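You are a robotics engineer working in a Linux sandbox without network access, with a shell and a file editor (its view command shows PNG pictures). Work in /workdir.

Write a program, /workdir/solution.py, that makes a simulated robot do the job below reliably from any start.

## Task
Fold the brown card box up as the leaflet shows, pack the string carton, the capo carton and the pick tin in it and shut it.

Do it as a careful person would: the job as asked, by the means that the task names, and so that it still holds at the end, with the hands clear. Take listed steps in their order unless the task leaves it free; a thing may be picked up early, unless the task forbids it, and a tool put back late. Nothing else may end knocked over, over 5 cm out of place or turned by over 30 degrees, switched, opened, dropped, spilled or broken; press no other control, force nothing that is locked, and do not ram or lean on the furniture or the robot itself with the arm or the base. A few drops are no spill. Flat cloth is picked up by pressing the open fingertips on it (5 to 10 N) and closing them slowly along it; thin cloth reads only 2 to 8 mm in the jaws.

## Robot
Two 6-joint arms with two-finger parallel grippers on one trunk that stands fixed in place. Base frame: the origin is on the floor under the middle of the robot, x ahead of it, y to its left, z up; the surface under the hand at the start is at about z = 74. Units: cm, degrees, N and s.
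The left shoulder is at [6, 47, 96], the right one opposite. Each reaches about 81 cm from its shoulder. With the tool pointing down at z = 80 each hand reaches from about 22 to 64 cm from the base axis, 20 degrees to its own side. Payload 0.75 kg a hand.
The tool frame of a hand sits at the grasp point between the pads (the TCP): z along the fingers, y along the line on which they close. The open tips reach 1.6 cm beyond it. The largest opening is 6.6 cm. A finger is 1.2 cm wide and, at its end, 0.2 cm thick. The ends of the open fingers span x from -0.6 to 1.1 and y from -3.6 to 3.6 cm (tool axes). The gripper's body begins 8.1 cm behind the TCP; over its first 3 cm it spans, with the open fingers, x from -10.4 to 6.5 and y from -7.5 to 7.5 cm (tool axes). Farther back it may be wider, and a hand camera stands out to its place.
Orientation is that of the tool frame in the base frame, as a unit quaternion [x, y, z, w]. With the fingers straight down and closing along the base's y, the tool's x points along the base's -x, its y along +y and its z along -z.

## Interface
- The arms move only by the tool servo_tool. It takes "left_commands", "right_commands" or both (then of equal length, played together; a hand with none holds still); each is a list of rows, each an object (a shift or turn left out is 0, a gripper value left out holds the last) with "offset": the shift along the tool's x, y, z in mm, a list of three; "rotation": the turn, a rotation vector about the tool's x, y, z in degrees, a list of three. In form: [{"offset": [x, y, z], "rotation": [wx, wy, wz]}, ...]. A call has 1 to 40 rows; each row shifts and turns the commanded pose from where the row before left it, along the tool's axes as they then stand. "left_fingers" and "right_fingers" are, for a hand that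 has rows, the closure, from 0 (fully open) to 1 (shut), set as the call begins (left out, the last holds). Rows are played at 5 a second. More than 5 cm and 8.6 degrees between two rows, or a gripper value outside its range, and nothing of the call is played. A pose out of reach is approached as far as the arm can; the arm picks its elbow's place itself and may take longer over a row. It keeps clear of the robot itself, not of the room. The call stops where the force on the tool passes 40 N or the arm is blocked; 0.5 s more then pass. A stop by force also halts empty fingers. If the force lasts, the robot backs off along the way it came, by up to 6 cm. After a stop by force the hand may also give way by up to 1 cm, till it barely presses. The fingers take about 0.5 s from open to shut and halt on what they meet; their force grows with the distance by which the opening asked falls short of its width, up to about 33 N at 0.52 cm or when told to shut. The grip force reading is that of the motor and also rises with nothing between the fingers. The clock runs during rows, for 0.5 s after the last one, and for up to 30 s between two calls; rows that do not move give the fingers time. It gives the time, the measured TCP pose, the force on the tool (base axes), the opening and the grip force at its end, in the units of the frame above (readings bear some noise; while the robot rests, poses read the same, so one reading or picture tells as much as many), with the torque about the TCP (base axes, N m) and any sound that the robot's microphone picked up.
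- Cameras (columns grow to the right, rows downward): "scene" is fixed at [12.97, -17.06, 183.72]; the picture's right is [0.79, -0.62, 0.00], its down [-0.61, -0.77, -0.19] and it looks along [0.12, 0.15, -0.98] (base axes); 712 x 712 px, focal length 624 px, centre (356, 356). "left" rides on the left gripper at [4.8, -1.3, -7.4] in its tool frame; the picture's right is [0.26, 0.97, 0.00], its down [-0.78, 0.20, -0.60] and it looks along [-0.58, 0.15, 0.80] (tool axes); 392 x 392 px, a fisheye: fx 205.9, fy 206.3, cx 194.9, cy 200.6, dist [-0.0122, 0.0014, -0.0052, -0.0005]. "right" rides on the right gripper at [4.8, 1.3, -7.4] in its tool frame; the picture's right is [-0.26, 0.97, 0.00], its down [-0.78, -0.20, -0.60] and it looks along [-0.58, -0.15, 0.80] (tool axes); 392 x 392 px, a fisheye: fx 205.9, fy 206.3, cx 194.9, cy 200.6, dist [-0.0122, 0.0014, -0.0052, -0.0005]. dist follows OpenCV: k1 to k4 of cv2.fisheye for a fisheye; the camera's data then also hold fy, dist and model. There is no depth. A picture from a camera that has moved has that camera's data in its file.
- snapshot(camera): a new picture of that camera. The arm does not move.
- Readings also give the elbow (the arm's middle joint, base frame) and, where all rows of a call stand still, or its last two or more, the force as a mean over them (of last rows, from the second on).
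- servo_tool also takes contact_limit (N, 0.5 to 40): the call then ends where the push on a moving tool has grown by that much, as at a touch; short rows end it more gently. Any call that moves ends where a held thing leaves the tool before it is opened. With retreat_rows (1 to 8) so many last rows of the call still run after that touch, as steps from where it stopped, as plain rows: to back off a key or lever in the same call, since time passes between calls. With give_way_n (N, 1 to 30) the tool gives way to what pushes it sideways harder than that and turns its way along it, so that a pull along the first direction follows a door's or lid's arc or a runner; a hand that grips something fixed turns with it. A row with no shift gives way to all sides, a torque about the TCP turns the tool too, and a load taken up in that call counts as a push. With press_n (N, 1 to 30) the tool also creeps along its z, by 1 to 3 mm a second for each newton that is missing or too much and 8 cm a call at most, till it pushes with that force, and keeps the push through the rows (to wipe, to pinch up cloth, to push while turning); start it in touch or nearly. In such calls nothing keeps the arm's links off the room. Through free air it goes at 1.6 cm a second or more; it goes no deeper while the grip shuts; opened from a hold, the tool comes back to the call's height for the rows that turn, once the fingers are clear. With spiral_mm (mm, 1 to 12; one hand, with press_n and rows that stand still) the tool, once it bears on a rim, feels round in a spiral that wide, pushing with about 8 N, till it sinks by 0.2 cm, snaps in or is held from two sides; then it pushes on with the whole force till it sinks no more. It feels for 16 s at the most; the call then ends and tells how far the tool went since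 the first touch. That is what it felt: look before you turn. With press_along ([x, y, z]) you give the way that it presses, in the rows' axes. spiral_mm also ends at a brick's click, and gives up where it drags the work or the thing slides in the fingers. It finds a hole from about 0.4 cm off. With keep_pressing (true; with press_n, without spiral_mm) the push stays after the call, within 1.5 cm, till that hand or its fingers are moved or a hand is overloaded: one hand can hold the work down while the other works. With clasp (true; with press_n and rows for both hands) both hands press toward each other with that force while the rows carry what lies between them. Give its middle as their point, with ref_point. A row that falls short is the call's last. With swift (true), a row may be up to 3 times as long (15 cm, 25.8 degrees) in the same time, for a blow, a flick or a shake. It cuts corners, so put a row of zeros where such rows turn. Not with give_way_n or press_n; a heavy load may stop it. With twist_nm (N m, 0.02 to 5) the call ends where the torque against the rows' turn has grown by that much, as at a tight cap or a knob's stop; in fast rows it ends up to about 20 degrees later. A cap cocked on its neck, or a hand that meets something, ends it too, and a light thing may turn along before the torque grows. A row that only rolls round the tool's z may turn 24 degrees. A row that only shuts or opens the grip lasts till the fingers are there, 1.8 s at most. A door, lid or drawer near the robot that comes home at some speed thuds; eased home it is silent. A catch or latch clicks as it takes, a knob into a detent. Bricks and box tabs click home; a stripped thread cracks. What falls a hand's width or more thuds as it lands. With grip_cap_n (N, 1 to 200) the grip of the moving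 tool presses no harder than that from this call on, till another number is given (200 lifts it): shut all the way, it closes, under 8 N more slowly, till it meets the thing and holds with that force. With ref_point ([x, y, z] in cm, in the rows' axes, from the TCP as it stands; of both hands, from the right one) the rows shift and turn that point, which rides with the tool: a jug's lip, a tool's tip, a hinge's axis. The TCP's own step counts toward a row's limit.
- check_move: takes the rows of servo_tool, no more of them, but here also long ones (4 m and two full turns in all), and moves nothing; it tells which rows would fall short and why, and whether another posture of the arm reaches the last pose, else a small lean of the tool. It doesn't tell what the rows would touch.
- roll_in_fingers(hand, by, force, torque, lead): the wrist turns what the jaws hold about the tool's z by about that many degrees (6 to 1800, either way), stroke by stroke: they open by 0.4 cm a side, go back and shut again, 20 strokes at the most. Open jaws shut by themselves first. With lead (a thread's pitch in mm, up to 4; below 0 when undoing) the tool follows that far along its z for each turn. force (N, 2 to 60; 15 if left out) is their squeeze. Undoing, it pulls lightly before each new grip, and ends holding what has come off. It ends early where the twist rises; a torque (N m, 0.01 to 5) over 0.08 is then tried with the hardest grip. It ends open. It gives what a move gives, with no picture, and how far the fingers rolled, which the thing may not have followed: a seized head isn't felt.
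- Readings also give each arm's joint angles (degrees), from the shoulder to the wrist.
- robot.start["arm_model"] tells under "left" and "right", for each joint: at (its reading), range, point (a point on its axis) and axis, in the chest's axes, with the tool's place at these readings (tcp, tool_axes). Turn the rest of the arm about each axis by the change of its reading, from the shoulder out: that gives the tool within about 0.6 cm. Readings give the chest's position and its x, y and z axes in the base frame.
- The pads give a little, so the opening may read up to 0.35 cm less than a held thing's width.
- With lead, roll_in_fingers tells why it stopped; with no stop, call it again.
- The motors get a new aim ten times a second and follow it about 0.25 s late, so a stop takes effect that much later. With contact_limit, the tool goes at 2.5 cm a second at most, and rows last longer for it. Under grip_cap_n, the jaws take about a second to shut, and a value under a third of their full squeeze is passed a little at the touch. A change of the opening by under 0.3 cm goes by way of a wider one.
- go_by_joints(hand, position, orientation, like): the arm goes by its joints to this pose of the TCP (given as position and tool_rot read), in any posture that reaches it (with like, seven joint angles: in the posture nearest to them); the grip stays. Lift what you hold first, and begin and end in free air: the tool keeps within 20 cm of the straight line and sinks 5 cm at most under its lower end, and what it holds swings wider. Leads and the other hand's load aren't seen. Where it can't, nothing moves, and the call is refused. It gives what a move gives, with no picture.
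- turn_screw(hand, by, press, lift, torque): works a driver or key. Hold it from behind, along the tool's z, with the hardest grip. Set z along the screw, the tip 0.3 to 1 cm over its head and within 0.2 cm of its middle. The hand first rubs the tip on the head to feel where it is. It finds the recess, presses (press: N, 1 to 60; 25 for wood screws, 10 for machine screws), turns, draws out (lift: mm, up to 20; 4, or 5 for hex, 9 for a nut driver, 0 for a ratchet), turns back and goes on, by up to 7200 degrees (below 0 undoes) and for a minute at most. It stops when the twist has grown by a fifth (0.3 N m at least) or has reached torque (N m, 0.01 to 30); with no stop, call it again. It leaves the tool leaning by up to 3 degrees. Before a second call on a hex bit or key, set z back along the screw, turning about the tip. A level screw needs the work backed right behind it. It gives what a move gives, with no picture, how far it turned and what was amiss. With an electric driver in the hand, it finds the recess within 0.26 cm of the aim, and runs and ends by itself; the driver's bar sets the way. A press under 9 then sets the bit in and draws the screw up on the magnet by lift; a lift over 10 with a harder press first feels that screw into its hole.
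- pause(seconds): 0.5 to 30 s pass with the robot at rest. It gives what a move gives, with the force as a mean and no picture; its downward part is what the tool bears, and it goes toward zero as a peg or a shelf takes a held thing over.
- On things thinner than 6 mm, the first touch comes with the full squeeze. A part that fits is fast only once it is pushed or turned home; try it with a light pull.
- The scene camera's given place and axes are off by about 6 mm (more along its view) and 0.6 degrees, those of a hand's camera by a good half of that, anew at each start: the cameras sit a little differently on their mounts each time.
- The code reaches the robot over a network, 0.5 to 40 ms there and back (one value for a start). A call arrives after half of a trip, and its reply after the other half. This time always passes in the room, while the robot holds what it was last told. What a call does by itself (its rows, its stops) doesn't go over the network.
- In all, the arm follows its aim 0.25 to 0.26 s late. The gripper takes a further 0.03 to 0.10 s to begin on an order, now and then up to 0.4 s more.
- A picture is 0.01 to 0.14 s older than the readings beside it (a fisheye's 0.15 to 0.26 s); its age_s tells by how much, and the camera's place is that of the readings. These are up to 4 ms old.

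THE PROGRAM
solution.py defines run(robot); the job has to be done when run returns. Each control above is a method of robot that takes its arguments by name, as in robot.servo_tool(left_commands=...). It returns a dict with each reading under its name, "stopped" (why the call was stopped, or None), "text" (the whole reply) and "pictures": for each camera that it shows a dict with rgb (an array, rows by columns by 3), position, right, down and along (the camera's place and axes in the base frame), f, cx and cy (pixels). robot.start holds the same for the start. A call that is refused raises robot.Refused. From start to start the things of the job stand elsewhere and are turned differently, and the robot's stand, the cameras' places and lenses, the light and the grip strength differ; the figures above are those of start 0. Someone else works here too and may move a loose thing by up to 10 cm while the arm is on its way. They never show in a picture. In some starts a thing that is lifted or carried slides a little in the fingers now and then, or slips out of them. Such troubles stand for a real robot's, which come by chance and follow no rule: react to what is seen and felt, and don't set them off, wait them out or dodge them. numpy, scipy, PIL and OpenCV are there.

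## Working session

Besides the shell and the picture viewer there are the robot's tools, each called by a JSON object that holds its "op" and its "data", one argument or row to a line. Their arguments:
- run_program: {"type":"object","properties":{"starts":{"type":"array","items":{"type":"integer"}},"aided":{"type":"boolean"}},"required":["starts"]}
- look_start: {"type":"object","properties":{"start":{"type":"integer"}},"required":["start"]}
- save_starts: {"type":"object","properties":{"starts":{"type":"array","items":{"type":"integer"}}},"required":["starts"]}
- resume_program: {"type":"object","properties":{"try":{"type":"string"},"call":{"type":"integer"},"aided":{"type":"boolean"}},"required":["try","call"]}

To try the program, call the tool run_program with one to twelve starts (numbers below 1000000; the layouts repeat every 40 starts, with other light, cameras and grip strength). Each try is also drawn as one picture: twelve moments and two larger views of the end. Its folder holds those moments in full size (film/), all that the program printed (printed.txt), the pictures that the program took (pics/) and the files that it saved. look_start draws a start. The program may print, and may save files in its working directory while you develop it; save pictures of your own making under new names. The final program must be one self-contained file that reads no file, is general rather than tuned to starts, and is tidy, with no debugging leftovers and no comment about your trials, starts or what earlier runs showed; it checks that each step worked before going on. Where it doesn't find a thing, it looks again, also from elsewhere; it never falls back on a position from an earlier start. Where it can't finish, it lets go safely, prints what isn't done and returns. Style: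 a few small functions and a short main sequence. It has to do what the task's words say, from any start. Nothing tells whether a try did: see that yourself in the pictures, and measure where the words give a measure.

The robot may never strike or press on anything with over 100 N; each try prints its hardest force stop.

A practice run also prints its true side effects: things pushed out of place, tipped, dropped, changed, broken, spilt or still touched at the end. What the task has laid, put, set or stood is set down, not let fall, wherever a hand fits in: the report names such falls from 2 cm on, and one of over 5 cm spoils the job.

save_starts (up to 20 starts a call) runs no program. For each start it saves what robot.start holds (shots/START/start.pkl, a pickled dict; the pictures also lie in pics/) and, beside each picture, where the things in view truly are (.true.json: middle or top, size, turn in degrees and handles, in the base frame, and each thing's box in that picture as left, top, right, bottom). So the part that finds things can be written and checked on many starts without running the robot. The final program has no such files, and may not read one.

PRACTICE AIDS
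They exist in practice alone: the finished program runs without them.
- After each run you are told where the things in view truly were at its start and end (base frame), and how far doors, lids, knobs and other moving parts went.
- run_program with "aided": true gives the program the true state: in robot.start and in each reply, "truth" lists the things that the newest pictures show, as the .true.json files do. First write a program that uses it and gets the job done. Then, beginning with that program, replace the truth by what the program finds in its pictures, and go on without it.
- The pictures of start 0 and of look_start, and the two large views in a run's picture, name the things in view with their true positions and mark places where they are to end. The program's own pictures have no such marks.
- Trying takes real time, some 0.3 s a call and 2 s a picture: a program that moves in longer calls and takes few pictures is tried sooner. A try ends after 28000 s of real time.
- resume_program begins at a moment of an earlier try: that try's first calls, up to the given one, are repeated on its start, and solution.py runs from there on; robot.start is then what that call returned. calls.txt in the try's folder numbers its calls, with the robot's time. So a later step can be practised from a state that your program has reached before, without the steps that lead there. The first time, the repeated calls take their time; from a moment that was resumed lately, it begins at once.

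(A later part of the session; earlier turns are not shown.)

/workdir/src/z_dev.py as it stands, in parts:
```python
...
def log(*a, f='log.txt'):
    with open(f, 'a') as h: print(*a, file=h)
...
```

{"op": "run_program", "data": {
  "starts": [0,3,6,7,10,11,12,16],
  "aided": true
}}

```text
start 0: the program ran to its end; ended at 1341 s after 681 calls; force stops 0; side effects: none; picture: runs/084_start0/film.png
truly, at the start (base frame, cm): brown card box middle [38.9, 8.9, 74.1], turned 173.0 degrees; string carton middle [43.3, -36.3, 74.8], turned 113.0 degrees; brown card box inside top [38.8, 8.7, 74.3], turned 173.0 degrees; capo carton middle [38.9, -47.2, 74.8], turned -163.0 degrees; pick tin middle [26.8, 33.0, 74.8], turned -159.0 degrees; brown card box lid middle [36.0, -13.0, 74.1], turned to 0.0 degrees (shut 90.0, open 0.0); brown card box right lid wing middle [24.8, -11.9, 74.1], turned to 0.0 degrees (shut 90.0, open 0.0); brown card box lid flap middle [34.7, -23.3, 74.1], turned to 0.0 degrees (shut 90.0, open 0.0); brown card box right side middle [26.6, 10.5, 74.1], turned to 0.0 degrees (shut 90.0, open 0.0); brown card box back wall middle [37.4, -2.3, 74.1], turned to -0.0 degrees (shut 90.0, open 0.0); brown card box right back ear middle [25.2, -0.7, 74.1], turned to 0.0 degrees (shut 90.0, open 0.0); brown card box left lid wing middle [47.1, -14.8, 74.1], turned to 0.0 degrees (shut 90.0, open 0.0); brown card box right front ear middle [28.1, 21.7, 74.1], turned to -0.0 degrees (shut 90.0, open 0.0); brown card box front wall middle [40.3, 20.1, 74.1], turned to -0.0 degrees (shut 90.0, open 0.0); brown card box left back ear middle [49.6, -3.8, 74.1], turned to 0.0 degrees (shut 90.0, open 0.0); brown card box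 wall top middle [40.7, 23.1, 74.1], turned to -0.0 degrees (shut 90.0, open 0.0)
truly, at the end (base frame, cm): brown card box middle [37.6, -0.1, 74.1], turned -174.0 degrees; string carton middle [34.2, -3.1, 75.1], turned 96.0 degrees; brown card box inside top [37.6, -0.3, 74.3], turned -174.0 degrees; capo carton middle [41.6, -3.7, 75.1], turned 94.0 degrees; pick tin middle [39.5, 4.6, 75.1], turned 171.0 degrees; brown card box right lid wing middle [30.8, -23.4, 76.2], turned to 93.5 degrees (shut 90.0, open 0.0); brown card box lid flap middle [40.7, -31.1, 76.2], turned to 66.8 degrees (shut 90.0, open 0.0); brown card box lid middle [39.8, -22.1, 74.1], turned to -0.0 degrees (shut 90.0, open 0.0); brown card box wall top middle [36.7, 8.2, 79.5], turned to 78.7 degrees (shut 90.0, open 0.0); brown card box right back ear middle [31.7, -9.1, 76.9], turned to 89.7 degrees (shut 90.0, open 0.0); brown card box front wall middle [36.7, 8.5, 76.8], turned to 89.6 degrees (shut 90.0, open 0.0); brown card box inner wall middle [36.8, 7.8, 77.0], turned to 100.4 degrees (shut 90.0, open 0.0); brown card box left lid wing middle [48.8, -21.6, 76.2], turned to 93.7 degrees (shut 90.0, open 0.0); brown card box back wall middle [38.7, -11.4, 74.1], turned to 0.0 degrees (shut 90.0, open 0.0); brown card box left back ear middle [45.2, -7.8, 76.9], turned to 88.7 degrees (shut 90.0, open 0.0); brown card box right side middle [27.9, -1.1, 76.8], turned to 88.7 degrees (shut 90.0, open 0.0)
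truly, parts that move: brown card box lid turns from 90 (shut) to 0 (open) degrees: 0 at the start, -0.2 to 1 on the way, -0 at the end; brown card box right lid wing turns from 90 (shut) to 0 (open) degrees: 0 at the start, 0 to 159.1 on the way, 93.5 at the end; brown card box lid flap turns from 90 (shut) to 0 (open) degrees: 0 at the start, 0 to 114.9 on the way, 66.8 at the end; brown card box right side turns from 90 (shut) to 0 (open) degrees: 0 at the start, 0 to 151 on the way, 88.7 at the end; brown card box back wall turns from 90 (shut) to 0 (open) degrees: -0 at the start, -1.7 to 0.2 on the way, 0 at the end; brown card box right back ear turns from 90 (shut) to 0 (open) degrees: 0 at the start, -45.4 to 155.7 on the way, 89.7 at the end; brown card box left lid wing turns from 90 (shut) to 0 (open) degrees: 0 at the start, 0 to 159.9 on the way, 93.7 at the end; brown card box right front ear turns from 90 (shut) to 0 (open) degrees: -0 at the start, -45.4 to 152.3 on the way, 89.6 at the end

start 3: the program ran to its end; ended at 1251 s after 646 calls; force stops 1, the hardest at 40 N; side effects: none; picture: runs/084_start3/film.png
truly, at the start (base frame, cm): brown card box middle [43.8, 5.5, 74.1], turned 160.0 degrees; string carton middle [37.6, -41.6, 74.8], turned -175.0 degrees; brown card box inside top [43.8, 5.3, 74.3], turned 160.0 degrees; capo carton middle [56.2, -35.4, 74.8], turned -117.0 degrees; pick tin middle [35.1, 37.0, 74.8], turned 98.0 degrees; brown card box right side middle [32.3, 9.8, 74.1], turned to 0.0 degrees (shut 90.0, open 0.0); brown card box right back ear middle [28.4, -0.7, 74.1], turned to 0.0 degrees (shut 90.0, open 0.0); brown card box right front ear middle [36.2, 20.3, 74.1], turned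 to -0.0 degrees (shut 90.0, open 0.0); brown card box lid middle [36.1, -15.2, 74.1], turned to 0.0 degrees (shut 90.0, open 0.0); brown card box lid flap middle [32.5, -24.9, 74.1], turned to 0.0 degrees (shut 90.0, open 0.0); brown card box back wall middle [39.9, -5.1, 74.1], turned to -0.0 degrees (shut 90.0, open 0.0); brown card box left lid wing middle [46.5, -19.5, 74.1], turned to 0.0 degrees (shut 90.0, open 0.0); brown card box front wall middle [47.8, 16.1, 74.1], turned to -0.0 degrees (shut 90.0, open 0.0); brown card box right lid wing middle [25.4, -11.6, 74.1], turned to 0.0 degrees (shut 90.0, open 0.0); brown card box wall top middle [48.8, 18.9, 74.1], turned to -0.0 degrees (shut 90.0, open 0.0); brown card box left back ear middle [51.4, -9.3, 74.1], turned to 0.0 degrees (shut 90.0, open 0.0)
truly, at the end (base frame, cm): brown card box middle [38.2, 0.6, 74.2], turned -173.0 degrees; string carton middle [41.7, -27.3, 77.1], turned -83.0 degrees; brown card box inside top [38.2, 0.4, 74.3], turned -173.0 degrees; capo carton middle [56.2, -35.4, 74.8], turned -117.0 degrees; pick tin middle [35.1, 37.0, 74.8], turned 98.0 degrees; brown card box right lid wing middle [32.0, -22.9, 76.2], turned to 91.7 degrees (shut 90.0, open 0.0); brown card box lid flap middle [42.2, -30.5, 76.1], turned to 60.2 degrees (shut 90.0, open 0.0); brown card box wall top middle [37.2, 8.9, 79.5], turned to 80.4 degrees (shut 90.0, open 0.0); brown card box lid middle [41.0, -21.4, 74.1], turned to 0.0 degrees (shut 90.0, open 0.0); brown card box right back ear middle [32.6, -8.6, 76.9], turned to 89.4 degrees (shut 90.0, open 0.0); brown card box front wall middle [37.1, 9.2, 76.8], turned to 89.5 degrees (shut 90.0, open 0.0); brown card box inner wall middle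 [37.2, 8.5, 77.0], turned to 98.7 degrees (shut 90.0, open 0.0); brown card box left lid wing middle [50.2, -20.5, 76.2], turned to 90.9 degrees (shut 90.0, open 0.0); brown card box back wall middle [39.7, -10.7, 74.1], turned to -0.0 degrees (shut 90.0, open 0.0); brown card box left back ear middle [46.0, -6.9, 76.9], turned to 89.0 degrees (shut 90.0, open 0.0); brown card box right side middle [28.6, -0.7, 76.8], turned to 88.7 degrees (shut 90.0, open 0.0)
truly, parts that move: brown card box right side turns from 90 (shut) to 0 (open) degrees: 0 at the start, 0 to 151.2 on the way, 88.7 at the end; brown card box right back ear turns from 90 (shut) to 0 (open) degrees: 0 at the start, -45.8 to 155.5 on the way, 89.4 at the end; brown card box right front ear turns from 90 (shut) to 0 (open) degrees: -0 at the start, -45.9 to 151.8 on the way, 89.6 at the end; brown card box lid turns from 90 (shut) to 0 (open) degrees: 0 at the start, -1.1 to 1.4 on the way, 0 at the end; brown card box lid flap turns from 90 (shut) to 0 (open) degrees: 0 at the start, 0 to 111.2 on the way, 60.2 at the end; brown card box back wall turns from 90 (shut) to 0 (open) degrees: -0 at the start, -2.2 to 0.6 on the way, -0 at the end; brown card box left lid wing turns from 90 (shut) to 0 (open) degrees: 0 at the start, 0 to 163.9 on the way, 90.9 at the end; brown card box front wall turns from 90 (shut) to 0 (open) degrees: -0 at the start, -0.6 to 96.9 on the way, 89.5 at the end

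start 6: the program ran to its end; ended at 1561 s after 814 calls; force stops 1, the hardest at 40 N; side effects: string carton was let fall 2 cm into its place; picture: runs/084_start6/film.png
truly, at the start (base frame, cm): brown card box middle [31.7, -3.2, 74.1], turned 163.0 degrees; string carton middle [36.9, -52.9, 74.8], turned -68.0 degrees; brown card box inside top [31.6, -3.4, 74.3], turned 163.0 degrees; capo carton middle [46.2, -34.5, 74.8], turned -98.0 degrees; pick tin middle [25.7, 21.6, 74.8], turned 95.0 degrees; brown card box left lid wing middle [36.0, -27.9, 74.1], turned to 0.0 degrees (shut 90.0, open 0.0); brown card box lid flap middle [22.4, -34.3, 74.1], turned to 0.0 degrees (shut 90.0, open 0.0); brown card box lid middle [25.4, -24.4, 74.1], turned to 0.0 degrees (shut 90.0, open 0.0); brown card box front wall middle [34.9, 7.7, 74.1], turned to -0.0 degrees (shut 90.0, open 0.0); brown card box wall top middle [35.7, 10.5, 74.1], turned to -0.0 degrees (shut 90.0, open 0.0); brown card box inner wall middle [36.6, 13.3, 74.1], turned to -0.0 degrees (shut 90.0, open 0.0); brown card box left front ear middle [46.7, 4.1, 74.1], turned to -0.0 degrees (shut 90.0, open 0.0); brown card box right front ear middle [23.1, 11.1, 74.1], turned to -0.0 degrees (shut 90.0, open 0.0); brown card box left back ear middle [40.2, -17.5, 74.1], turned to 0.0 degrees (shut 90.0, open 0.0); brown card box left side middle [43.5, -6.7, 74.1], turned to 0.0 degrees (shut 90.0, open 0.0); brown card box back wall middle [28.4, -14.1, 74.1], turned to -0.0 degrees (shut 90.0, open 0.0)
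truly, at the end (base frame, cm): brown card box middle [38.9, -13.3, 74.1], turned -166.0 degrees; string carton middle [46.0, -14.8, 78.0], turned 14.0 degrees; brown card box inside top [39.0, -13.5, 74.3], turned -166.0 degrees; capo carton middle [45.9, -44.8, 75.6], turned 120.0 degrees; pick tin middle [33.1, 33.2, 74.8], turned 94.0 degrees; brown card box right back ear middle [34.4, -22.9, 76.7], turned to 90.7 degrees (shut 90.0, open 0.0); brown card box right side middle [29.6, -15.6, 76.8], turned to 91.4 degrees (shut 90.0, open 0.0); brown card box right lid wing middle [35.4, -37.3, 76.2], turned to 94.1 degrees (shut 90.0, open 0.0); brown card box back wall middle [41.6, -24.3, 74.1], turned to -0.0 degrees (shut 90.0, open 0.0); brown card box left back ear middle [47.5, -19.9, 76.9], turned to 89.0 degrees (shut 90.0, open 0.0); brown card box lid middle [44.1, -34.8, 74.1], turned to 0.0 degrees (shut 90.0, open 0.0); brown card box wall top middle [37.0, -5.2, 79.5], turned to 80.1 degrees (shut 90.0, open 0.0); brown card box inner wall middle [37.1, -5.6, 77.0], turned to 99.0 degrees (shut 90.0, open 0.0); brown card box front wall middle [36.9, -4.9, 76.8], turned to 89.6 degrees (shut 90.0, open 0.0); brown card box left side middle [48.4, -11.0, 76.8], turned to 88.7 degrees (shut 90.0, open 0.0); brown card box left lid wing middle [53.0, -33.0, 76.2], turned to 93.9 degrees (shut 90.0, open 0.0)
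truly, parts that move: brown card box left lid wing turns from 90 (shut) to 0 (open) degrees: 0 at the start, 0 to 159.8 on the way, 93.9 at the end; brown card box lid flap turns from 90 (shut) to 0 (open) degrees: 0 at the start, 0 to 115.1 on the way, 7.9 at the end; brown card box lid turns from 90 (shut) to 0 (open) degrees: 0 at the start, -0.2 to 1.3 on the way, 0 at the end; brown card box front wall turns from 90 (shut) to 0 (open) degrees: -0 at the start, -0.7 to 90.6 on the way, 89.6 at the end; brown card box wall top turns from 90 (shut) to 0 (open) degrees: -0 at the start, -0.7 to 82.3 on the way, 80.1 at the end; brown card box inner wall turns from 90 (shut) to 0 (open) degrees: -0 at the start, -0.2 to 125.8 on the way, 99 at the end; brown card box left front ear turns from 90 (shut) to 0 (open) degrees: -0 at the start, -56.3 to 151.7 on the way, 89.7 at the end; brown card box right front ear turns from 90 (shut) to 0 (open) degrees: -0 at the start, -48 to 152.1 on the way, 89.6 at the end

start 7: the program ran to its end; ended at 1366 s after 699 calls; force stops 0; side effects: none; picture: runs/084_start7/film.png
truly, at the start (base frame, cm): brown card box middle [36.5, 3.8, 74.1], turned 170.0 degrees; string carton middle [35.2, -39.5, 74.8], turned 84.0 degrees; brown card box inside top [36.5, 3.7, 74.3], turned 170.0 degrees; capo carton middle [53.0, -31.2, 74.8], turned 44.0 degrees; pick tin middle [37.0, 47.1, 74.8], turned -154.0 degrees; brown card box left lid wing middle [43.7, -20.3, 74.1], turned to 0.0 degrees (shut 90.0, open 0.0); brown card box lid flap middle [30.9, -28.2, 74.1], turned to 0.0 degrees (shut 90.0, open 0.0); brown card box lid middle [32.7, -18.0, 74.1], turned to 0.0 degrees (shut 90.0, open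 0.0); brown card box left back ear middle [46.7, -9.4, 74.1], turned to 0.0 degrees (shut 90.0, open 0.0); brown card box right side middle [24.4, 5.9, 74.1], turned to -0.0 degrees (shut 90.0, open 0.0); brown card box back wall middle [34.6, -7.3, 74.1], turned to -0.0 degrees (shut 90.0, open 0.0); brown card box right front ear middle [26.3, 17.0, 74.1], turned to -0.0 degrees (shut 90.0, open 0.0); brown card box front wall middle [38.5, 15.0, 74.1], turned to -0.0 degrees (shut 90.0, open 0.0); brown card box right back ear middle [22.4, -5.1, 74.1], turned to 0.0 degrees (shut 90.0, open 0.0); brown card box wall top middle [39.0, 17.9, 74.1], turned to -0.0 degrees (shut 90.0, open 0.0); brown card box right lid wing middle [21.5, -16.4, 74.1], turned to 0.0 degrees (shut 90.0, open 0.0)
truly, at the end (base frame, cm): brown card box middle [38.9, 0.9, 74.1], turned -172.0 degrees; string carton middle [35.5, -2.1, 75.1], turned 98.0 degrees; brown card box inside top [38.9, 0.7, 74.3], turned -172.0 degrees; capo carton middle [42.7, -1.8, 75.1], turned 98.0 degrees; pick tin middle [40.8, 5.6, 75.1], turned 169.0 degrees; brown card box right lid wing middle [32.8, -22.6, 76.2], turned to 92.6 degrees (shut 90.0, open 0.0); brown card box lid flap middle [43.0, -30.1, 76.2], turned to 64.9 degrees (shut 90.0, open 0.0); brown card box wall top middle [37.8, 9.1, 79.5], turned to 79.6 degrees (shut 90.0, open 0.0); brown card box lid middle [41.8, -21.1, 74.1], turned to -0.0 degrees (shut 90.0, open 0.0); brown card box right back ear middle [33.3, -8.4, 76.9], turned to 88.3 degrees (shut 90.0, open 0.0); brown card box front wall middle [37.7, 9.5, 76.8], turned to 89.6 degrees (shut 90.0, open 0.0); brown card box right front ear middle [31.1, 8.2, 76.9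], turned to 89.6 degrees (shut 90.0, open 0.0); brown card box inner wall middle [37.8, 8.8, 77.0], turned to 99.5 degrees (shut 90.0, open 0.0); brown card box left lid wing middle [50.8, -20.2, 76.2], turned to 94.7 degrees (shut 90.0, open 0.0); brown card box back wall middle [40.4, -10.4, 74.1], turned to 0.0 degrees (shut 90.0, open 0.0); brown card box left back ear middle [46.7, -6.5, 76.9], turned to 89.5 degrees (shut 90.0, open 0.0)
truly, parts that move: brown card box left lid wing turns from 90 (shut) to 0 (open) degrees: 0 at the start, 0 to 162.9 on the way, 94.7 at the end; brown card box lid flap turns from 90 (shut) to 0 (open) degrees: 0 at the start, 0 to 113 on the way, 64.9 at the end; brown card box lid turns from 90 (shut) to 0 (open) degrees: 0 at the start, -1 to 0.9 on the way, -0 at the end; brown card box left back ear turns from 90 (shut) to 0 (open) degrees: 0 at the start, -68.7 to 154.3 on the way, 89.5 at the end; brown card box right side turns from 90 (shut) to 0 (open) degrees: -0 at the start, -0 to 150.7 on the way, 88.7 at the end; brown card box back wall turns from 90 (shut) to 0 (open) degrees: -0 at the start, -2 to 0.3 on the way, 0 at the end; brown card box right front ear turns from 90 (shut) to 0 (open) degrees: -0 at the start, -43.6 to 152.7 on the way, 89.6 at the end; brown card box front wall turns from 90 (shut) to 0 (open) degrees: -0 at the start, -4 to 90.6 on the way, 89.6 at the end

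start 10: the program ran to its end; ended at 1336 s after 671 calls; force stops 0; side effects: none; picture: runs/084_start10/film.png
truly, at the start (base frame, cm): brown card box middle [34.1, 17.4, 74.1], turned 179.0 degrees; string carton middle [37.7, -40.8, 74.8], turned -39.0 degrees; brown card box inside top [34.1, 17.3, 74.3], turned 179.0 degrees; capo carton middle [44.6, -22.3, 74.8], turned 28.0 degrees; pick tin middle [24.9, 45.1, 74.8], turned 32.0 degrees; brown card box lid middle [33.7, -4.7, 74.1], turned to 0.0 degrees (shut 90.0, open 0.0); brown card box lid flap middle [33.5, -15.0, 74.1], turned to 0.0 degrees (shut 90.0, open 0.0); brown card box left lid wing middle [45.0, -5.2, 74.1], turned to 0.0 degrees (shut 90.0, open 0.0); brown card box right lid wing middle [22.5, -4.8, 74.1], turned to 0.0 degrees (shut 90.0, open 0.0); brown card box back wall middle [33.9, 6.1, 74.1], turned to -0.0 degrees (shut 90.0, open 0.0); brown card box left side middle [46.4, 17.2, 74.1], turned to 0.0 degrees (shut 90.0, open 0.0); brown card box front wall middle [34.3, 28.8, 74.1], turned to -0.0 degrees (shut 90.0, open 0.0); brown card box left front ear middle [46.6, 28.5, 74.1], turned to -0.0 degrees (shut 90.0, open 0.0); brown card box wall top middle [34.4, 31.8, 74.1], turned to -0.0 degrees (shut 90.0, open 0.0); brown card box left back ear middle [46.2, 6.0, 74.1], turned to 0.0 degrees (shut 90.0, open 0.0); brown card box right back ear middle [21.6, 6.4, 74.1], turned to 0.0 degrees (shut 90.0, open 0.0)
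truly, at the end (base frame, cm): brown card box middle [37.8, 1.2, 74.1], turned -174.0 degrees; string carton middle [34.5, -1.7, 75.1], turned -84.0 degrees; brown card box inside top [37.8, 1.0, 74.3], turned -174.0 degrees; capo carton middle [42.0, -1.5, 75.1], turned 96.0 degrees; pick tin middle [39.6, 5.7, 75.1], turned 44.0 degrees; brown card box right lid wing middle [31.1, -22.1, 76.2], turned to 94.0 degrees (shut 90.0, open 0.0); brown card box lid flap middle [41.0, -29.9, 76.1], turned to 63.5 degrees (shut 90.0, open 0.0); brown card box wall top middle [36.9, 9.5, 79.5], turned to 79.1 degrees (shut 90.0, open 0.0); brown card box lid middle [40.1, -20.8, 74.1], turned to 0.0 degrees (shut 90.0, open 0.0); brown card box right front ear middle [30.2, 8.8, 76.9], turned to 89.6 degrees (shut 90.0, open 0.0); brown card box front wall middle [36.9, 9.8, 76.8], turned to 89.6 degrees (shut 90.0, open 0.0); brown card box right back ear middle [31.9, -7.8, 76.9], turned to 89.0 degrees (shut 90.0, open 0.0); brown card box inner wall middle [37.0, 9.1, 77.0], turned to 99.9 degrees (shut 90.0, open 0.0); brown card box left lid wing middle [49.1, -20.2, 76.2], turned to 93.5 degrees (shut 90.0, open 0.0); brown card box back wall middle [39.0, -10.1, 74.1], turned to 0.0 degrees (shut 90.0, open 0.0); brown card box left back ear middle [45.4, -6.4, 76.9], turned to 89.4 degrees (shut 90.0, open 0.0)
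truly, parts that move: brown card box lid turns from 90 (shut) to 0 (open) degrees: 0 at the start, -0.3 to 0.2 on the way, 0 at the end; brown card box lid flap turns from 90 (shut) to 0 (open) degrees: 0 at the start, 0 to 112.6 on the way, 63.5 at the end; brown card box left lid wing turns from 90 (shut) to 0 (open) degrees: 0 at the start, 0 to 158.8 on the way, 93.5 at the end; brown card box right lid wing turns from 90 (shut) to 0 (open) degrees: 0 at the start, 0 to 161.5 on the way, 94 at the end; brown card box back wall turns from 90 (shut) to 0 (open) degrees: -0 at the start, -1.7 to 0.4 on the way, 0 at the end; brown card box left side turns from 90 (shut) to 0 (open) degrees: 0 at the start, 0 to 146.8 on the way, 88.7 at the end; brown card box front wall turns from 90 (shut) to 0 (open) degrees: -0 at the start, -1.4 to 90.7 on the way, 89.6 at the end; brown card box left front ear turns from 90 (shut) to 0 (open) degrees: -0 at the start, -27.9 to 152.3 on the way, 89.6 at the end

start 11: the program ran to its end; ended at 1310 s after 665 calls; force stops 0; side effects: none; picture: runs/084_start11/film.png
truly, at the start (base frame, cm): brown card box middle [42.5, 4.8, 74.1], turned 179.0 degrees; string carton middle [41.0, -37.5, 74.8], turned -4.0 degrees; brown card box inside top [42.5, 4.6, 74.3], turned 179.0 degrees; capo carton middle [52.6, -52.4, 74.8], turned -153.0 degrees; pick tin middle [36.6, 37.0, 74.8], turned 78.0 degrees; brown card box right side middle [30.2, 5.0, 74.1], turned to 0.0 degrees (shut 90.0, open 0.0); brown card box right front ear middle [30.4, 16.3, 74.1], turned to -0.0 degrees (shut 90.0, open 0.0); brown card box front wall middle [42.7, 16.1, 74.1], turned to -0.0 degrees (shut 90.0, open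 0.0); brown card box wall top middle [42.8, 19.1, 74.1], turned to -0.0 degrees (shut 90.0, open 0.0); brown card box inner wall middle [42.8, 22.0, 74.1], turned to -0.0 degrees (shut 90.0, open 0.0); brown card box right back ear middle [30.0, -6.2, 74.1], turned to 0.0 degrees (shut 90.0, open 0.0); brown card box back wall middle [42.3, -6.5, 74.1], turned to -0.0 degrees (shut 90.0, open 0.0); brown card box right lid wing middle [30.8, -17.5, 74.1], turned to 0.0 degrees (shut 90.0, open 0.0); brown card box left side middle [54.8, 4.6, 74.1], turned to 0.0 degrees (shut 90.0, open 0.0); brown card box left front ear middle [55.0, 15.8, 74.1], turned to -0.0 degrees (shut 90.0, open 0.0); brown card box lid middle [42.1, -17.3, 74.1], turned to 0.0 degrees (shut 90.0, open 0.0)
truly, at the end (base frame, cm): brown card box middle [43.1, -11.9, 74.2], turned 170.0 degrees; string carton middle [46.5, -34.9, 76.8], turned 80.0 degrees; brown card box inside top [43.1, -12.1, 74.3], turned 170.0 degrees; capo carton middle [52.6, -52.4, 74.8], turned -153.0 degrees; pick tin middle [36.6, 37.0, 74.8], turned 78.0 degrees; brown card box right lid wing middle [30.3, -32.5, 76.2], turned to 94.6 degrees (shut 90.0, open 0.0); brown card box right back ear middle [35.0, -18.9, 76.9], turned to 89.3 degrees (shut 90.0, open 0.0); brown card box lid middle [39.3, -33.7, 74.1], turned to 0.2 degrees (shut 90.0, open 0.0); brown card box back wall middle [41.2, -23.0, 74.2], turned to -0.3 degrees (shut 90.0, open 0.0); brown card box right side middle [33.6, -10.2, 76.8], turned to 88.8 degrees (shut 90.0, open 0.0); brown card box lid flap middle [37.7, -42.6, 76.2], turned to 66.3 degrees (shut 90.0, open 0.0); brown card box left back ear middle [48.3, -21.3, 76.9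], turned to 88.7 degrees (shut 90.0, open 0.0); brown card box left lid wing middle [49.9, -35.9, 75.5], turned to 39.2 degrees (shut 90.0, open 0.0); brown card box wall top middle [44.6, -3.7, 79.5], turned to 80.0 degrees (shut 90.0, open 0.0); brown card box left side middle [52.7, -13.6, 76.8], turned to 88.8 degrees (shut 90.0, open 0.0); brown card box inner wall middle [44.5, -4.0, 77.0], turned to 99.1 degrees (shut 90.0, open 0.0)
truly, parts that move: brown card box right side turns from 90 (shut) to 0 (open) degrees: 0 at the start, 0 to 153.6 on the way, 88.8 at the end; brown card box right front ear turns from 90 (shut) to 0 (open) degrees: -0 at the start, -54.2 to 152.3 on the way, 89.6 at the end; brown card box front wall turns from 90 (shut) to 0 (open) degrees: -0 at the start, -0.8 to 90.9 on the way, 89.6 at the end; brown card box wall top turns from 90 (shut) to 0 (open) degrees: -0 at the start, -0.3 to 82.4 on the way, 80 at the end; brown card box inner wall turns from 90 (shut) to 0 (open) degrees: -0 at the start, -0 to 125.3 on the way, 99.1 at the end; brown card box right back ear turns from 90 (shut) to 0 (open) degrees: 0 at the start, -54.2 to 155.8 on the way, 89.3 at the end; brown card box back wall turns from 90 (shut) to 0 (open) degrees: -0 at the start, -1.9 to 0.2 on the way, -0.3 at the end; brown card box right lid wing turns from 90 (shut) to 0 (open) degrees: 0 at the start, 0 to 163.4 on the way, 94.6 at the end

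start 12: the program ran to its end; ended at 1206 s after 624 calls; force stops 0; side effects: none; picture: runs/084_start12/film.png
truly, at the start (base frame, cm): brown card box middle [31.1, 0.7, 74.1], turned -145.0 degrees; string carton middle [29.4, -37.2, 74.8], turned -26.0 degrees; brown card box inside top [31.2, 0.6, 74.3], turned -145.0 degrees; capo carton middle [44.6, -49.7, 74.8], turned 178.0 degrees; pick tin middle [32.0, 29.3, 74.8], turned -16.0 degrees; brown card box left side middle [41.3, 7.7, 74.1], turned to 0.0 degrees (shut 90.0, open 0.0); brown card box front wall middle [24.7, 10.0, 74.1], turned to -0.0 degrees (shut 90.0, open 0.0); brown card box left front ear middle [34.9, 16.9, 74.1], turned to -0.0 degrees (shut 90.0, open 0.0); brown card box wall top middle [23.0, 12.5, 74.1], turned to -0.0 degrees (shut 90.0, open 0.0); brown card box back wall middle [37.6, -8.6, 74.1], turned to -0.0 degrees (shut 90.0, open 0.0); brown card box left back ear middle [47.6, -1.6, 74.1], turned to 0.0 degrees (shut 90.0, open 0.0); brown card box inner wall middle [21.3, 14.9, 74.1], turned to -0.0 degrees (shut 90.0, open 0.0); brown card box right side middle [21.0, -6.3, 74.1], turned to 0.0 degrees (shut 90.0, open 0.0); brown card box right front ear middle [14.6, 3.0, 74.1], turned to -0.0 degrees (shut 90.0, open 0.0); brown card box right back ear middle [27.4, -15.6, 74.1], turned to 0.0 degrees (shut 90.0, open 0.0); brown card box right lid wing middle [34.6, -24.2, 74.1], turned to 0.0 degrees (shut 90.0, open 0.0)
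truly, at the end (base frame, cm): brown card box middle [38.2, 0.6, 74.2], turned -175.0 degrees; string carton middle [58.4, -42.1, 76.5], turned 93.0 degrees; brown card box inside top [38.2, 0.4, 74.3], turned -175.0 degrees; capo carton middle [44.6, -49.7, 74.8], turned 178.0 degrees; pick tin middle [32.0, 29.3, 74.8], turned -16.0 degrees; brown card box right lid wing middle [29.6, -22.7, 75.6], turned to 45.3 degrees (shut 90.0, open 0.0); brown card box lid flap middle [40.9, -30.5, 76.2], turned to 66.0 degrees (shut 90.0, open 0.0); brown card box lid middle [40.1, -21.5, 74.1], turned to 0.0 degrees (shut 90.0, open 0.0); brown card box wall top middle [37.5, 8.9, 79.5], turned to 81.1 degrees (shut 90.0, open 0.0); brown card box right front ear middle [30.8, 8.3, 76.9], turned to 89.6 degrees (shut 90.0, open 0.0); brown card box right back ear middle [32.2, -8.4, 76.9], turned to 88.6 degrees (shut 90.0, open 0.0); brown card box front wall middle [37.5, 9.2, 76.8], turned to 89.5 degrees (shut 90.0, open 0.0); brown card box inner wall middle [37.5, 8.5, 76.9], turned to 98.0 degrees (shut 90.0, open 0.0); brown card box left lid wing middle [49.2, -21.0, 76.2], turned to 94.9 degrees (shut 90.0, open 0.0); brown card box back wall middle [39.2, -10.7, 74.2], turned to -0.0 degrees (shut 90.0, open 0.0); brown card box left back ear middle [45.7, -7.2, 76.9], turned to 88.2 degrees (shut 90.0, open 0.0)
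truly, parts that move: brown card box left side turns from 90 (shut) to 0 (open) degrees: 0 at the start, 0 to 147 on the way, 88.8 at the end; brown card box front wall turns from 90 (shut) to 0 (open) degrees: -0 at the start, -1.4 to 91 on the way, 89.5 at the end; brown card box left front ear turns from 90 (shut) to 0 (open) degrees: -0 at the start, -28 to 152.7 on the way, 89.6 at the end; brown card box wall top turns from 90 (shut) to 0 (open) degrees: -0 at the start, -1 to 82.9 on the way, 81.1 at the end; brown card box back wall turns from 90 (shut) to 0 (open) degrees: -0 at the start, -1.7 to 0.2 on the way, -0 at the end; brown card box left back ear turns from 90 (shut) to 0 (open) degrees: 0 at the start, -28 to 151.3 on the way, 88.2 at the end; brown card box inner wall turns from 90 (shut) to 0 (open) degrees: -0 at the start, -0 to 125.5 on the way, 98 at the end; brown card box right side turns from 90 (shut) to 0 (open) degrees: 0 at the start, 0 to 147.6 on the way, 88.8 at the end

start 16: the program ran to its end; ended at 1441 s after 770 calls; force stops 0; side effects: capo carton was let fall 3 cm into its place; picture: runs/084_start16/film.png
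truly, at the start (base frame, cm): brown card box middle [45.0, 5.3, 74.1], turned 168.0 degrees; string carton middle [37.2, -41.7, 74.8], turned 23.0 degrees; brown card box inside top [45.0, 5.1, 74.3], turned 168.0 degrees; capo carton middle [51.8, -40.0, 74.8], turned 154.0 degrees; pick tin middle [48.0, 35.5, 74.8], turned -82.0 degrees; brown card box lid middle [40.5, -16.3, 74.1], turned to 0.0 degrees (shut 90.0, open 0.0); brown card box lid flap middle [38.3, -26.5, 74.1], turned to 0.0 degrees (shut 90.0, open 0.0); brown card box right lid wing middle [29.4, -14.4, 74.1], turned to 0.0 degrees (shut 90.0, open 0.0); brown card box right side middle [32.9, 7.8, 74.1], turned to 0.0 degrees (shut 90.0, open 0.0); brown card box right front ear middle [35.2, 18.8, 74.1], turned to -0.0 degrees (shut 90.0, open 0.0); brown card box left lid wing middle [51.4, -19.0, 74.1], turned to 0.0 degrees (shut 90.0, open 0.0); brown card box back wall middle [42.7, -5.8, 74.1], turned to -0.0 degrees (shut 90.0, open 0.0); brown card box front wall middle [47.3, 16.4, 74.1], turned to -0.0 degrees (shut 90.0, open 0.0); brown card box right back ear middle [30.6, -3.2, 74.1], turned to 0.0 degrees (shut 90.0, open 0.0); brown card box wall top middle [47.9, 19.3, 74.1], turned to -0.0 degrees (shut 90.0, open 0.0); brown card box inner wall middle [48.5, 22.2, 74.1], turned to -0.0 degrees (shut 90.0, open 0.0)
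truly, at the end (base frame, cm): brown card box middle [37.9, 0.6, 74.2], turned -174.0 degrees; string carton middle [34.8, -3.0, 75.2], turned -85.0 degrees; brown card box inside top [38.0, 0.5, 74.3], turned -174.0 degrees; capo carton middle [33.8, -11.1, 77.8], turned 103.0 degrees; pick tin middle [48.9, 43.8, 74.8], turned -82.0 degrees; brown card box right back ear middle [32.1, -8.3, 76.9], turned to 90.1 degrees (shut 90.0, open 0.0); brown card box back wall middle [39.1, -10.6, 74.2], turned to -0.2 degrees (shut 90.0, open 0.0); brown card box left back ear middle [45.6, -7.0, 76.9], turned to 89.1 degrees (shut 90.0, open 0.0); brown card box right side middle [28.3, -0.4, 76.8], turned to 88.8 degrees (shut 90.0, open 0.0); brown card box right lid wing middle [31.2, -22.7, 76.2], turned to 92.9 degrees (shut 90.0, open 0.0); brown card box lid middle [40.2, -21.4, 74.1], turned to 0.1 degrees (shut 90.0, open 0.0); brown card box left side middle [47.6, 1.6, 76.8], turned to 88.7 degrees (shut 90.0, open 0.0); brown card box wall top middle [37.1, 8.9, 79.5], turned to 80.6 degrees (shut 90.0, open 0.0); brown card box left lid wing middle [49.2, -20.8, 76.2], turned to 95.1 degrees (shut 90.0, open 0.0); brown card box inner wall middle [37.1, 8.6, 77.0], turned to 98.5 degrees (shut 90.0, open 0.0); brown card box front wall middle [37.0, 9.3, 76.8], turned to 89.5 degrees (shut 90.0, open 0.0)
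truly, parts that move: brown card box lid turns from 90 (shut) to 0 (open) degrees: 0 at the start, -0.2 to 1.5 on the way, 0.1 at the end; brown card box lid flap turns from 90 (shut) to 0 (open) degrees: 0 at the start, 0 to 112.4 on the way, 51.7 at the end; brown card box right lid wing turns from 90 (shut) to 0 (open) degrees: 0 at the start, 0 to 157.2 on the way, 92.9 at the end; brown card box right side turns from 90 (shut) to 0 (open) degrees: 0 at the start, 0 to 149.3 on the way, 88.8 at the end; brown card box right front ear turns from 90 (shut) to 0 (open) degrees: -0 at the start, -38.5 to 151.5 on the way, 89.6 at the end; brown card box left lid wing turns from 90 (shut) to 0 (open) degrees: 0 at the start, 0 to 162.3 on the way, 95.1 at the end; brown card box back wall turns from 90 (shut) to 0 (open) degrees: -0 at the start, -1.8 to 0.2 on the way, -0.2 at the end; brown card box front wall turns from 90 (shut) to 0 (open) degrees: -0 at the start, -1.1 to 91.1 on the way, 89.5 at the end
```

```bash
cd /workdir; for d in runs/084*; do echo "== $d"; grep "DROPPED\|SNAG\|UNFIN\|DONE 1[0-3]" $d/brief.txt | grep -v "dev drop" | sed 's/ real.*//' | cut -c1-150; done
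```

```text
== runs/084_start0
DROPPED string carton (-10.2, 20, 'y') [-14.02  20.17   0.66] yaw -89.0 tilt 180
DONE 10 pack string carton call 521 t1080
DROPPED capo carton (-3, 32.5, 'y') [-2.12 33.92  3.76] yaw -84.0 tilt 53
  SNAG 555 Snag('the capo carton lies too close to a wall') ['pack:1572', 'pack:1002', '__enter__:141']
DONE 11 pack capo carton call 598 t1204
DROPPED pick tin (0, -9.8, 'y') [  0.56 -14.27   0.66] yaw -105.0 tilt 180
DONE 12 pack pick tin call 646 t1274
DONE 13 mend_lid call 680 t1340
== runs/084_start10
DROPPED string carton (-10.2, 20, 'y') [-14.89  19.63   0.66] yaw 96.0 tilt 180
  SNAG 483 Snag("the string carton isn't under the hand") ['pack:1572', 'pack:1002', '__enter__:141']
DONE 10 pack string carton call 519 t1079
DROPPED capo carton (-4, 27.8, 'x') [-4.13 27.65  0.96] yaw 6.0 tilt 0
DONE 11 pack capo carton call 577 t1171
DROPPED pick tin (-10.6, -3, 'y') [-15.98  -3.15   0.66] yaw -112.0 tilt 180
  SNAG 618 Snag("the pick tin isn't under the hand") ['pack:1572', 'pack:1002', '__enter__:141']
DONE 12 pack pick tin call 653 t1312
DONE 13 mend_lid call 670 t1334
== runs/084_start11
  SNAG 351 Snag("the far wing can't be lifted") ['fold_up:1109', 'prise:1070']
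DROPPED string carton (-8.3, 22, 'y') [-6.77 22.45  2.66] yaw 96.0 tilt 90
  SNAG 556 Snag("the string carton isn't under the hand") ['pack:1572', 'pack:1002', '__enter__:141']
  SNAG 568 Snag('a pose is out of reach') ['pack:1572', 'pack:998', 'shift_box:805']
  SNAG 587 Snag('a pose is out of reach') ['pack:1572', 'pack:998', 'shift_box:805']
  SNAG 603 Snag('a pose is out of reach') ['pack:1572', 'pack:998', 'shift_box:805']
  SNAG 619 Snag('a pose is out of reach') ['pack:1572', 'pack:998', 'shift_box:805']
  SNAG 635 Snag('a pose is out of reach') ['pack:1572', 'pack:998', 'shift_box:805']
  SNAG 651 Snag('a pose is out of reach') ['pack:1572', 'pack:998', 'shift_box:805']
UNFINISHED a pose is out of reach
== runs/084_start12
DROPPED string carton (-10.2, 20, 'y') [-12.15  20.     2.36] yaw 97.0 tilt 90
  SNAG 530 Snag("the string carton isn't under the hand") ['pack:1572', 'pack:1002', '__enter__:141']
  SNAG 544 Snag("the string carton isn't under the hand") ['pack:1572', 'pack:1002', '__enter__:141']
  SNAG 558 Snag("the string carton isn't under the hand") ['pack:1572', 'pack:1002', '__enter__:141']
  SNAG 572 Snag("the string carton isn't under the hand") ['pack:1572', 'pack:1002', '__enter__:141']
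  SNAG 586 Snag("the string carton isn't under the hand") ['pack:1572', 'pack:1002', '__enter__:141']
  SNAG 600 Snag("the string carton isn't under the hand") ['pack:1572', 'pack:1002', '__enter__:141']
  SNAG 614 Snag("the string carton isn't under the hand") ['pack:1572', 'pack:1002', '__enter__:141']
UNFINISHED the string carton isn't under the hand
== runs/084_start16
  SNAG 383 Snag("the far wing can't be lifted") ['fold_up:1109', 'prise:1070']
DROPPED string carton (-3, 32.5, 'y') [-2.9  34.3   3.46] yaw 99.0 tilt 39
  SNAG 572 Snag("the string carton isn't under the hand") ['pack:1572', 'pack:1002', '__enter__:141']
  SNAG 588 Snag("the string carton isn't under the hand") ['pack:1572', 'pack:1002', '__enter__:141']
  SNAG 609 Snag("the string carton isn't under the hand") ['pack:1572', 'pack:1002', '__enter__:141']
  SNAG 643 Snag("the string carton isn't under the hand") ['pack:1572', 'pack:1002', '__enter__:141']
DONE 10 pack string carton call 671 t1300
DROPPED capo carton (6, 10.5, 'y') [ 5.47 11.09  3.66] yaw 103.0 tilt 43
  SNAG 699 Snag("the capo carton isn't under the hand") ['pack:1572', 'pack:1002', '__enter__:141']
  SNAG 713 Snag("the capo carton isn't under the hand") ['pack:1572', 'pack:1002', '__enter__:141']
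  SNAG 727 Snag("the capo carton isn't under the hand") ['pack:1572', 'pack:1002', '__enter__:141']
  SNAG 741 Snag("the capo carton isn't under the hand") ['pack:1572', 'pack:1002', '__enter__:141']
  SNAG 755 Snag("the capo carton isn't under the hand") ['pack:1572', 'pack:1002', '__enter__:141']
  SNAG 769 Snag("the capo carton isn't under the hand") ['pack:1572', 'pack:1002', '__enter__:141']
UNFINISHED dev: too many snags
== runs/084_start3
  SNAG 277 Snag("the front wall isn't in the jaws") ['close_front:1300', 'roll_over_ears:1243', 'expect:32']
  SNAG 318 Snag('stopped in row 2 (left hand): the force on the tool passed its limit at 40 N (the readings are from after the stop); the commanded po
  SNAG 349 Snag("the front wall isn't in the jaws") ['close_front:1300', 'roll_over_ears:1243', 'expect:32']
DROPPED string carton (0, 28, 'y') [ 0.01 27.9   2.96] yaw -83.0 tilt 25
  SNAG 558 Snag("the string carton isn't under the hand") ['pack:1572', 'pack:1002', '__enter__:141']
  SNAG 571 Snag("the string carton isn't under the hand") ['pack:1572', 'pack:1002', '__enter__:141']
  SNAG 584 Snag("the string carton isn't under the hand") ['pack:1572', 'pack:1002', '__enter__:141']
  SNAG 597 Snag("the string carton isn't under the hand") ['pack:1572', 'pack:1002', '__enter__:141']
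  SNAG 610 Snag("the string carton isn't under the hand") ['pack:1572', 'pack:1002', '__enter__:141']
  SNAG 623 Snag("the string carton isn't under the hand") ['pack:1572', 'pack:1002', '__enter__:141']
  SNAG 636 Snag("the string carton isn't under the hand") ['pack:1572', 'pack:1002', '__enter__:141']
UNFINISHED the string carton isn't under the hand
== runs/084_start6
DROPPED string carton (-7.5, 3, 'x') [-7.23  3.56  3.96] yaw 7.0 tilt 42
DONE 10 pack string carton call 510 t1044
DROPPED capo carton (0, 28, 'y') [-0.61 28.06  2.86] yaw 97.0 tilt 28
  SNAG 555 Snag('something is in the way of the capo carton') ['pack:1572', 'pack:1005', 'put:943']
  SNAG 601 Snag('something is in the way of the capo carton') ['pack:1572', 'pack:1005', 'put:943']
  SNAG 658 Snag('a pose is out of reach') ['pack:1572', 'pack:1005', 'put:941']
  SNAG 717 Snag('a pose is out of reach') ['pack:1572', 'pack:1005', 'put:941']
  SNAG 733 Snag('stopped in row 15 (left hand): the force on the tool passed its limit at 40 N (the readings are from after the stop); the commanded p
  SNAG 790 Snag("the box isn't seen") ['pack:1572', 'pack:1004', 'logged_look:1525']
  SNAG 801 Snag('a pose is out of reach') ['pack:1572', 'pack:998', 'shift_box:805']
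UNFINISHED a pose is out of reach
== runs/084_start7
  SNAG 310 Snag("the front wall isn't in the jaws") ['close_front:1300', 'roll_over_ears:1243', 'expect:32']
  SNAG 532 Snag("the fingers don't get down beside the string carton") ['pack:1575', 'pick:928', 'expect:32']
DONE 10 pack string carton call 567 t1141
DROPPED capo carton (-10.2, 20, 'y') [-14.77  19.52   0.66] yaw -78.0 tilt 180
  SNAG 606 Snag("the capo carton isn't under the hand") ['pack:1572', 'pack:1002', '__enter__:141']
DONE 11 pack capo carton call 641 t1280
DROPPED pick tin (4, -9.3, 'y') [  3.55 -16.37   0.66] yaw -109.0 tilt 180
DONE 12 pack pick tin call 683 t1344
DONE 13 mend_lid call 698 t1365
```

```bash
cd /workdir && grep -H "SNAG" runs/07[0-4]*/brief.txt runs/08[24]*/brief.txt | grep -v "dev drop" | sed 's/.*Snag(//; s/.*Slip(//; s/row [0-9]*//' | cut -c1-60 | sort | uniq -c | sort -rn | head -30; python3 - <<'E'
import re,glob,numpy as np
for d in sorted(glob.glob('runs/07[0-4]*')+glob.glob('runs/08[24]*')):
    last={}
    for l in open(d+'/log.txt'):
        m=re.match(r'(\d+) LOOK (\S+) n=(\d+) moved\[(.*?)\]',l)
        if m:
            v=np.array(m[4].split(),float)
            if np.hypot(*v[:2])>3 and 'slide_box' not in m[2]: print(d,l.strip()[:130])
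        m=re.match(r'(\d+) locate (\w+ \w+) (\w+) True \[(.*?)\]',l)
        if m:
            p=np.array(m[4].split(),float)
            if m[2] in last and np.linalg.norm(p-last[m[2]][1])>2.5 and int(m[1])-last[m[2]][0]<6: print(d,'ITEM',l.strip()[:110],last[m[2]])
            last[m[2]]=(int(m[1]),p)
E
```

```text
     20 "the string carton isn't under the hand") ['pack:1572', 'pac
     14 'stopped in  (left hand): the force on the tool passed its l
     12 "the string carton isn't seen") ['pack:1541', 'pack:967', 'f
     10 "the near front ear isn't in the jaws") ['fold_ears:1109', '
      7 'stopped in  (right hand): the held thing left the tool; the
      7 'a pose is out of reach') ['pack:1572', 'pack:998', 'shift_b
      7 "the far wing can't be lifted") ['fold_up:1078', 'prise:1039
      7 "the capo carton isn't under the hand") ['pack:1572', 'pack:
      6 "the capo carton isn't under the hand") ['pack:1541', 'pack:
      5 'stopped in  (right hand): the force on the tool passed its 
      5 "the lid doesn't stay shut") ['shut_lid:1295', 'expect:31']
      5 "the capo carton isn't under the hand") ['make_room:916', '_
      3 "the front wall isn't in the jaws") ['close_front:1300', 'ro
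      2 'something is in the way of the capo carton') ['pack:1572', 
      2 'a pose is out of reach') ['pack:1572', 'pack:1005', 'put:94
      2 "the far wing can't be lifted") ['fold_up:1109', 'prise:1070
      2 "the far wing can't be lifted") ['fold_up:1048', 'prise:1009
      2 "the far side can't be lifted") ['fold_up:1037', 'prise:998'
      1 'the capo carton lies too close to a wall') ['pack:1572', 'p
      1 'stopped in  (left hand): the held thing left the tool; the 
      1 'something is in the way of the capo carton') ['pack:922', '
      1 'a pose is out of reach') ['close_front:1198', 'press_tabs_h
      1 "the string carton isn't under the hand") ['pack:934', '__en
      1 "the string carton isn't under the hand") ['pack:1541', 'pac
      1 "the string carton isn't in the hand") ['pack:947', '__enter
      1 "the string carton isn't in the hand") ['make_room:938', '__
      1 "the string carton isn't in the hand") ['make_room:925', '__
      1 "the string carton isn't in the hand") ['make_room:920', '__
      1 "the pick tin isn't under the hand") ['pack:1572', 'pack:100
      1 "the pick tin isn't in the hand") ['pack:944', '__enter__:14
runs/070_start13 474 LOOK pack:921 n=124 moved[-6.88  4.47 -9.91] err[ 4.19  0.04 -3.83] cpu2.4
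runs/070_start18 ITEM 558 locate capo carton right True [ 49.16 -40.92  74.88] 0 err [-0.24 -0.52] 0 (555, array([ 51.24, -42.97,  74.88]))
runs/072_start43 ITEM 55 locate capo carton right True [ 55.88 -36.07  74.88] 63 err [-0.32 -0.67] 0 (51, array([ 56.55, -31.59,  74.88]))
runs/072_start63 595 LOOK pack:940 n=97 moved[-9.71  4.03 -6.3 ] err[-6.1  45.53 14.56] cpu4.4
runs/073_start48 93 LOOK shift_box:801 n=376 moved[  2.95  -4.98 -12.18] err[-0.12  0.31  0.9 ] cpu1.3
runs/082_start22 733 LOOK shift_box:801 n=364 moved[  9.56 -17.92   2.67] err[-0.56  0.65  1.09] cpu4.2
runs/084_start11 567 LOOK shift_box:801 n=413 moved[  5.54 -12.76 -15.4 ] err[0.51 0.42 0.28] cpu2.1
runs/084_start16 ITEM 544 locate string carton right True [ 37.61 -42.15  74.88] 24 err [ 0.41 -0.45] 1 (541, array([ 38.16, -38.79,  74.88]))
runs/084_start6 647 LOOK pack:1004 n=397 moved[ 0.87 13.84  2.33] err[-0.29 -0.03 -0.53] cpu3.7
runs/084_start6 706 LOOK pack:1004 n=390 moved[ 1.06 13.93  0.82] err[-0.34 -0.06 -0.38] cpu2.3
runs/084_start6 749 LOOK shift_box:801 n=518 moved[-0.06 -6.42 -0.54] err[-0.42 -0.06  0.03] cpu1.5
runs/084_start6 800 LOOK shift_box:801 n=370 moved[  0.47 -14.18   7.44] err[-0.44 -0.2  -0.7 ] cpu2.8
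```

```bash
cd /workdir && ./L 084_start11 10 | sed -n '/DROPPED/,$p' | grep -v "release\|back_off" | head -24 | cut -c1-200; ./L 084_start12 10 | sed -n '/DROPPED/,$p' | grep -v "release\|back_off" | head -22 | cut -c1-200
```

```text
DROPPED string carton (-8.3, 22, 'y') [-6.77 22.45  2.66] yaw 96.0 tilt 90
  SNAG 525 Slip('dev drop') ['pack:1583']
536 LOOK shift_box:801 n=475 moved[ 0.   -0.03  0.01] err[0.27 0.38 0.68] cpu0.9 
535 locate string carton scene False
536 locate string carton left False
537 locate string carton right True [ 49.3  -20.19  74.88] 96 err [1.9  0.41] 0
538 hold:1027 L[0.01 -8.47 6.44] e[0.01 -0.02 -0.06] F[-2 0 3] w0.00/15  
539 press:330 L[0.12 -8.36 5.59] e[0.12 0.08 0.09] F[1 -3 11] w0.00/16   box(37.9,0.4,186,0)
540 press:333 L[0.11 -8.33 5.59] e[-0.01 0.03 -0.01] F[1 -2 16] w0.00/16  
541 tug:880 R[-9.1 19.56 8.18][-8.16 25.36 5.31] e[0.07 0.23 0.02] F[2 0 2] w6.54/0  
542 locate string carton right False
543 tug:883 R[-8.5 22.43 5.85] e[0.19 0.19 -0.26] F[7 2 1] w0.00/18  
544 tug:884 R[-8.61 22.45 5.43] e[0.08 0.2 -0.18] F[3 1 3] w0.00/18  
545 settle:327 R[-8.78 22.13 5.53] e[-0.08 -0.09 -0.08] F[-4 -1 -2] w0.00/18  
  ! 546 stopped in row 6 (right hand): the force on the tool changed by as much as was asked; the commanded pose now lies on the row's line, as far along as the tool got
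547 resume:274 L[0.09 -8.31 5.61] e[-0.03 0.05 0.01] F[2 -3 9] w0.00/16  fw=94
547 tug:891 R[-8.91 22.25 4.56] e[0. 0. 0.] F[-3 -1 0] w0.00/17  
548 drag:778 R[-13.01 46.68  0.58] e[0.66 0.87 -1.03] F[12 -3 2] w0.00/17  fw=39 box(43.1,-12.3,171,0) stri[ 46.7 -35.3  76.8]y80t90
549 rise:338 R[-12.83 46.92  2.3] e[0.17 0.23 -0.28] F[-12  3 -4] w0.00/17  
550 rise:338 L[0.32 -8.69 5.47] e[0.01 -0.04 -0.15] F[-1 1 -5] w0.00/16  
551 leave_front_wall:868 L[-0.03 -13.99  8.79] e[-0.03 0.01 -0.2] F[-4 5 -2] w0.00/15  
552 withdraw:622 L[5.03 -26.92 23.87] e[0.05 -0.04 0.01] F[-1 0 -4] w0.00/16 R[11.23 26.71 24.18] e[-0.05 -0.04 0.31] F[0 2 -4] w0.00/18  
555 pick:922 R[-16.83 45.92  8.32][-10.24 45.8  8.32] e[0.16 0.07 -0.04] F[8 0 1] w6.59/0  
556 locate string carton right False
DROPPED string carton (-10.2, 20, 'y') [-12.15  20.     2.36] yaw 97.0 tilt 90
  SNAG 508 Slip('dev drop') ['pack:1583']
519 LOOK shift_box:801 n=505 moved[-0.    0.06  0.01] err[-0.02 -0.03  0.23] cpu1.0 
518 locate string carton scene True [ 51.74 -18.48  74.88] 96 err [-0.36 -0.18] -1
520 tug:880 R[-12.16 17.47  8.11][-11.47 23.23  5.12] e[-0.04 0.14 -0.12] F[7 4 5] w6.53/0  
521 locate string carton right False
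522 tug:883 R[-11.82 20.29  5.73] e[-0.05 0.08 -0.38] F[1 1 2] w0.00/10  
523 tug:884 R[-11.84 20.33  5.38] e[-0.07 0.12 -0.23] F[1 0 2] w0.00/11  
524 settle:327 R[-11.68 20.2  5.48] e[0.08 -0.01 -0.14] F[-8 -2 -3] w0.00/10  
  ! 525 stopped in row 5 (right hand): the force on the tool changed by as much as was asked; the commanded pose now lies on the row's line, as far along as the tool got
525 tug:891 R[-11.8  20.14  5.08] e[0. 0. 0.] F[2 1 0] w0.00/10  
527 drag:778 R[-16.13 44.02  4.95] e[-1.47 -3.05 3.35] F[10 -11 30] w0.00/10   stri[ 58.6 -41.3  76.4]y93t90 leaf[ 70.9 -13.8  87.3]y-96
528 rise:338 R[-15.68 44.78  6.81] e[0.44 0.76 -0.15] F[0 1 -4] w0.00/10   stri[ 58.4 -42.1  76.5]y93t90
529 pick:922 R[-17.71 47.18  7.99][-11.1  47.28  8.02] e[0.17 0.14 -0.36] F[11 0 0] w6.61/0  
530 locate string carton right False
  SNAG 530 Snag("the string carton isn't under the hand") ['pack:1572', 'pack:1002', '__enter__:141']
541 LOOK shift_box:801 n=493 moved[ 0.   -0.04  0.01] err[-0.02 -0.08  0.24] cpu1.0 
540 locate string carton scene False
541 locate string carton left False
542 locate string carton right True [ 60.25 -43.    74.88] 88 err [ 1.85 -0.9 ] -5
543 pick:922 R[-21.2  45.95  8.16][-14.64 45.11  8.17] e[0.08 0.17 -0.2] F[14 0 0] w6.61/0  
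544 locate string carton right False
```

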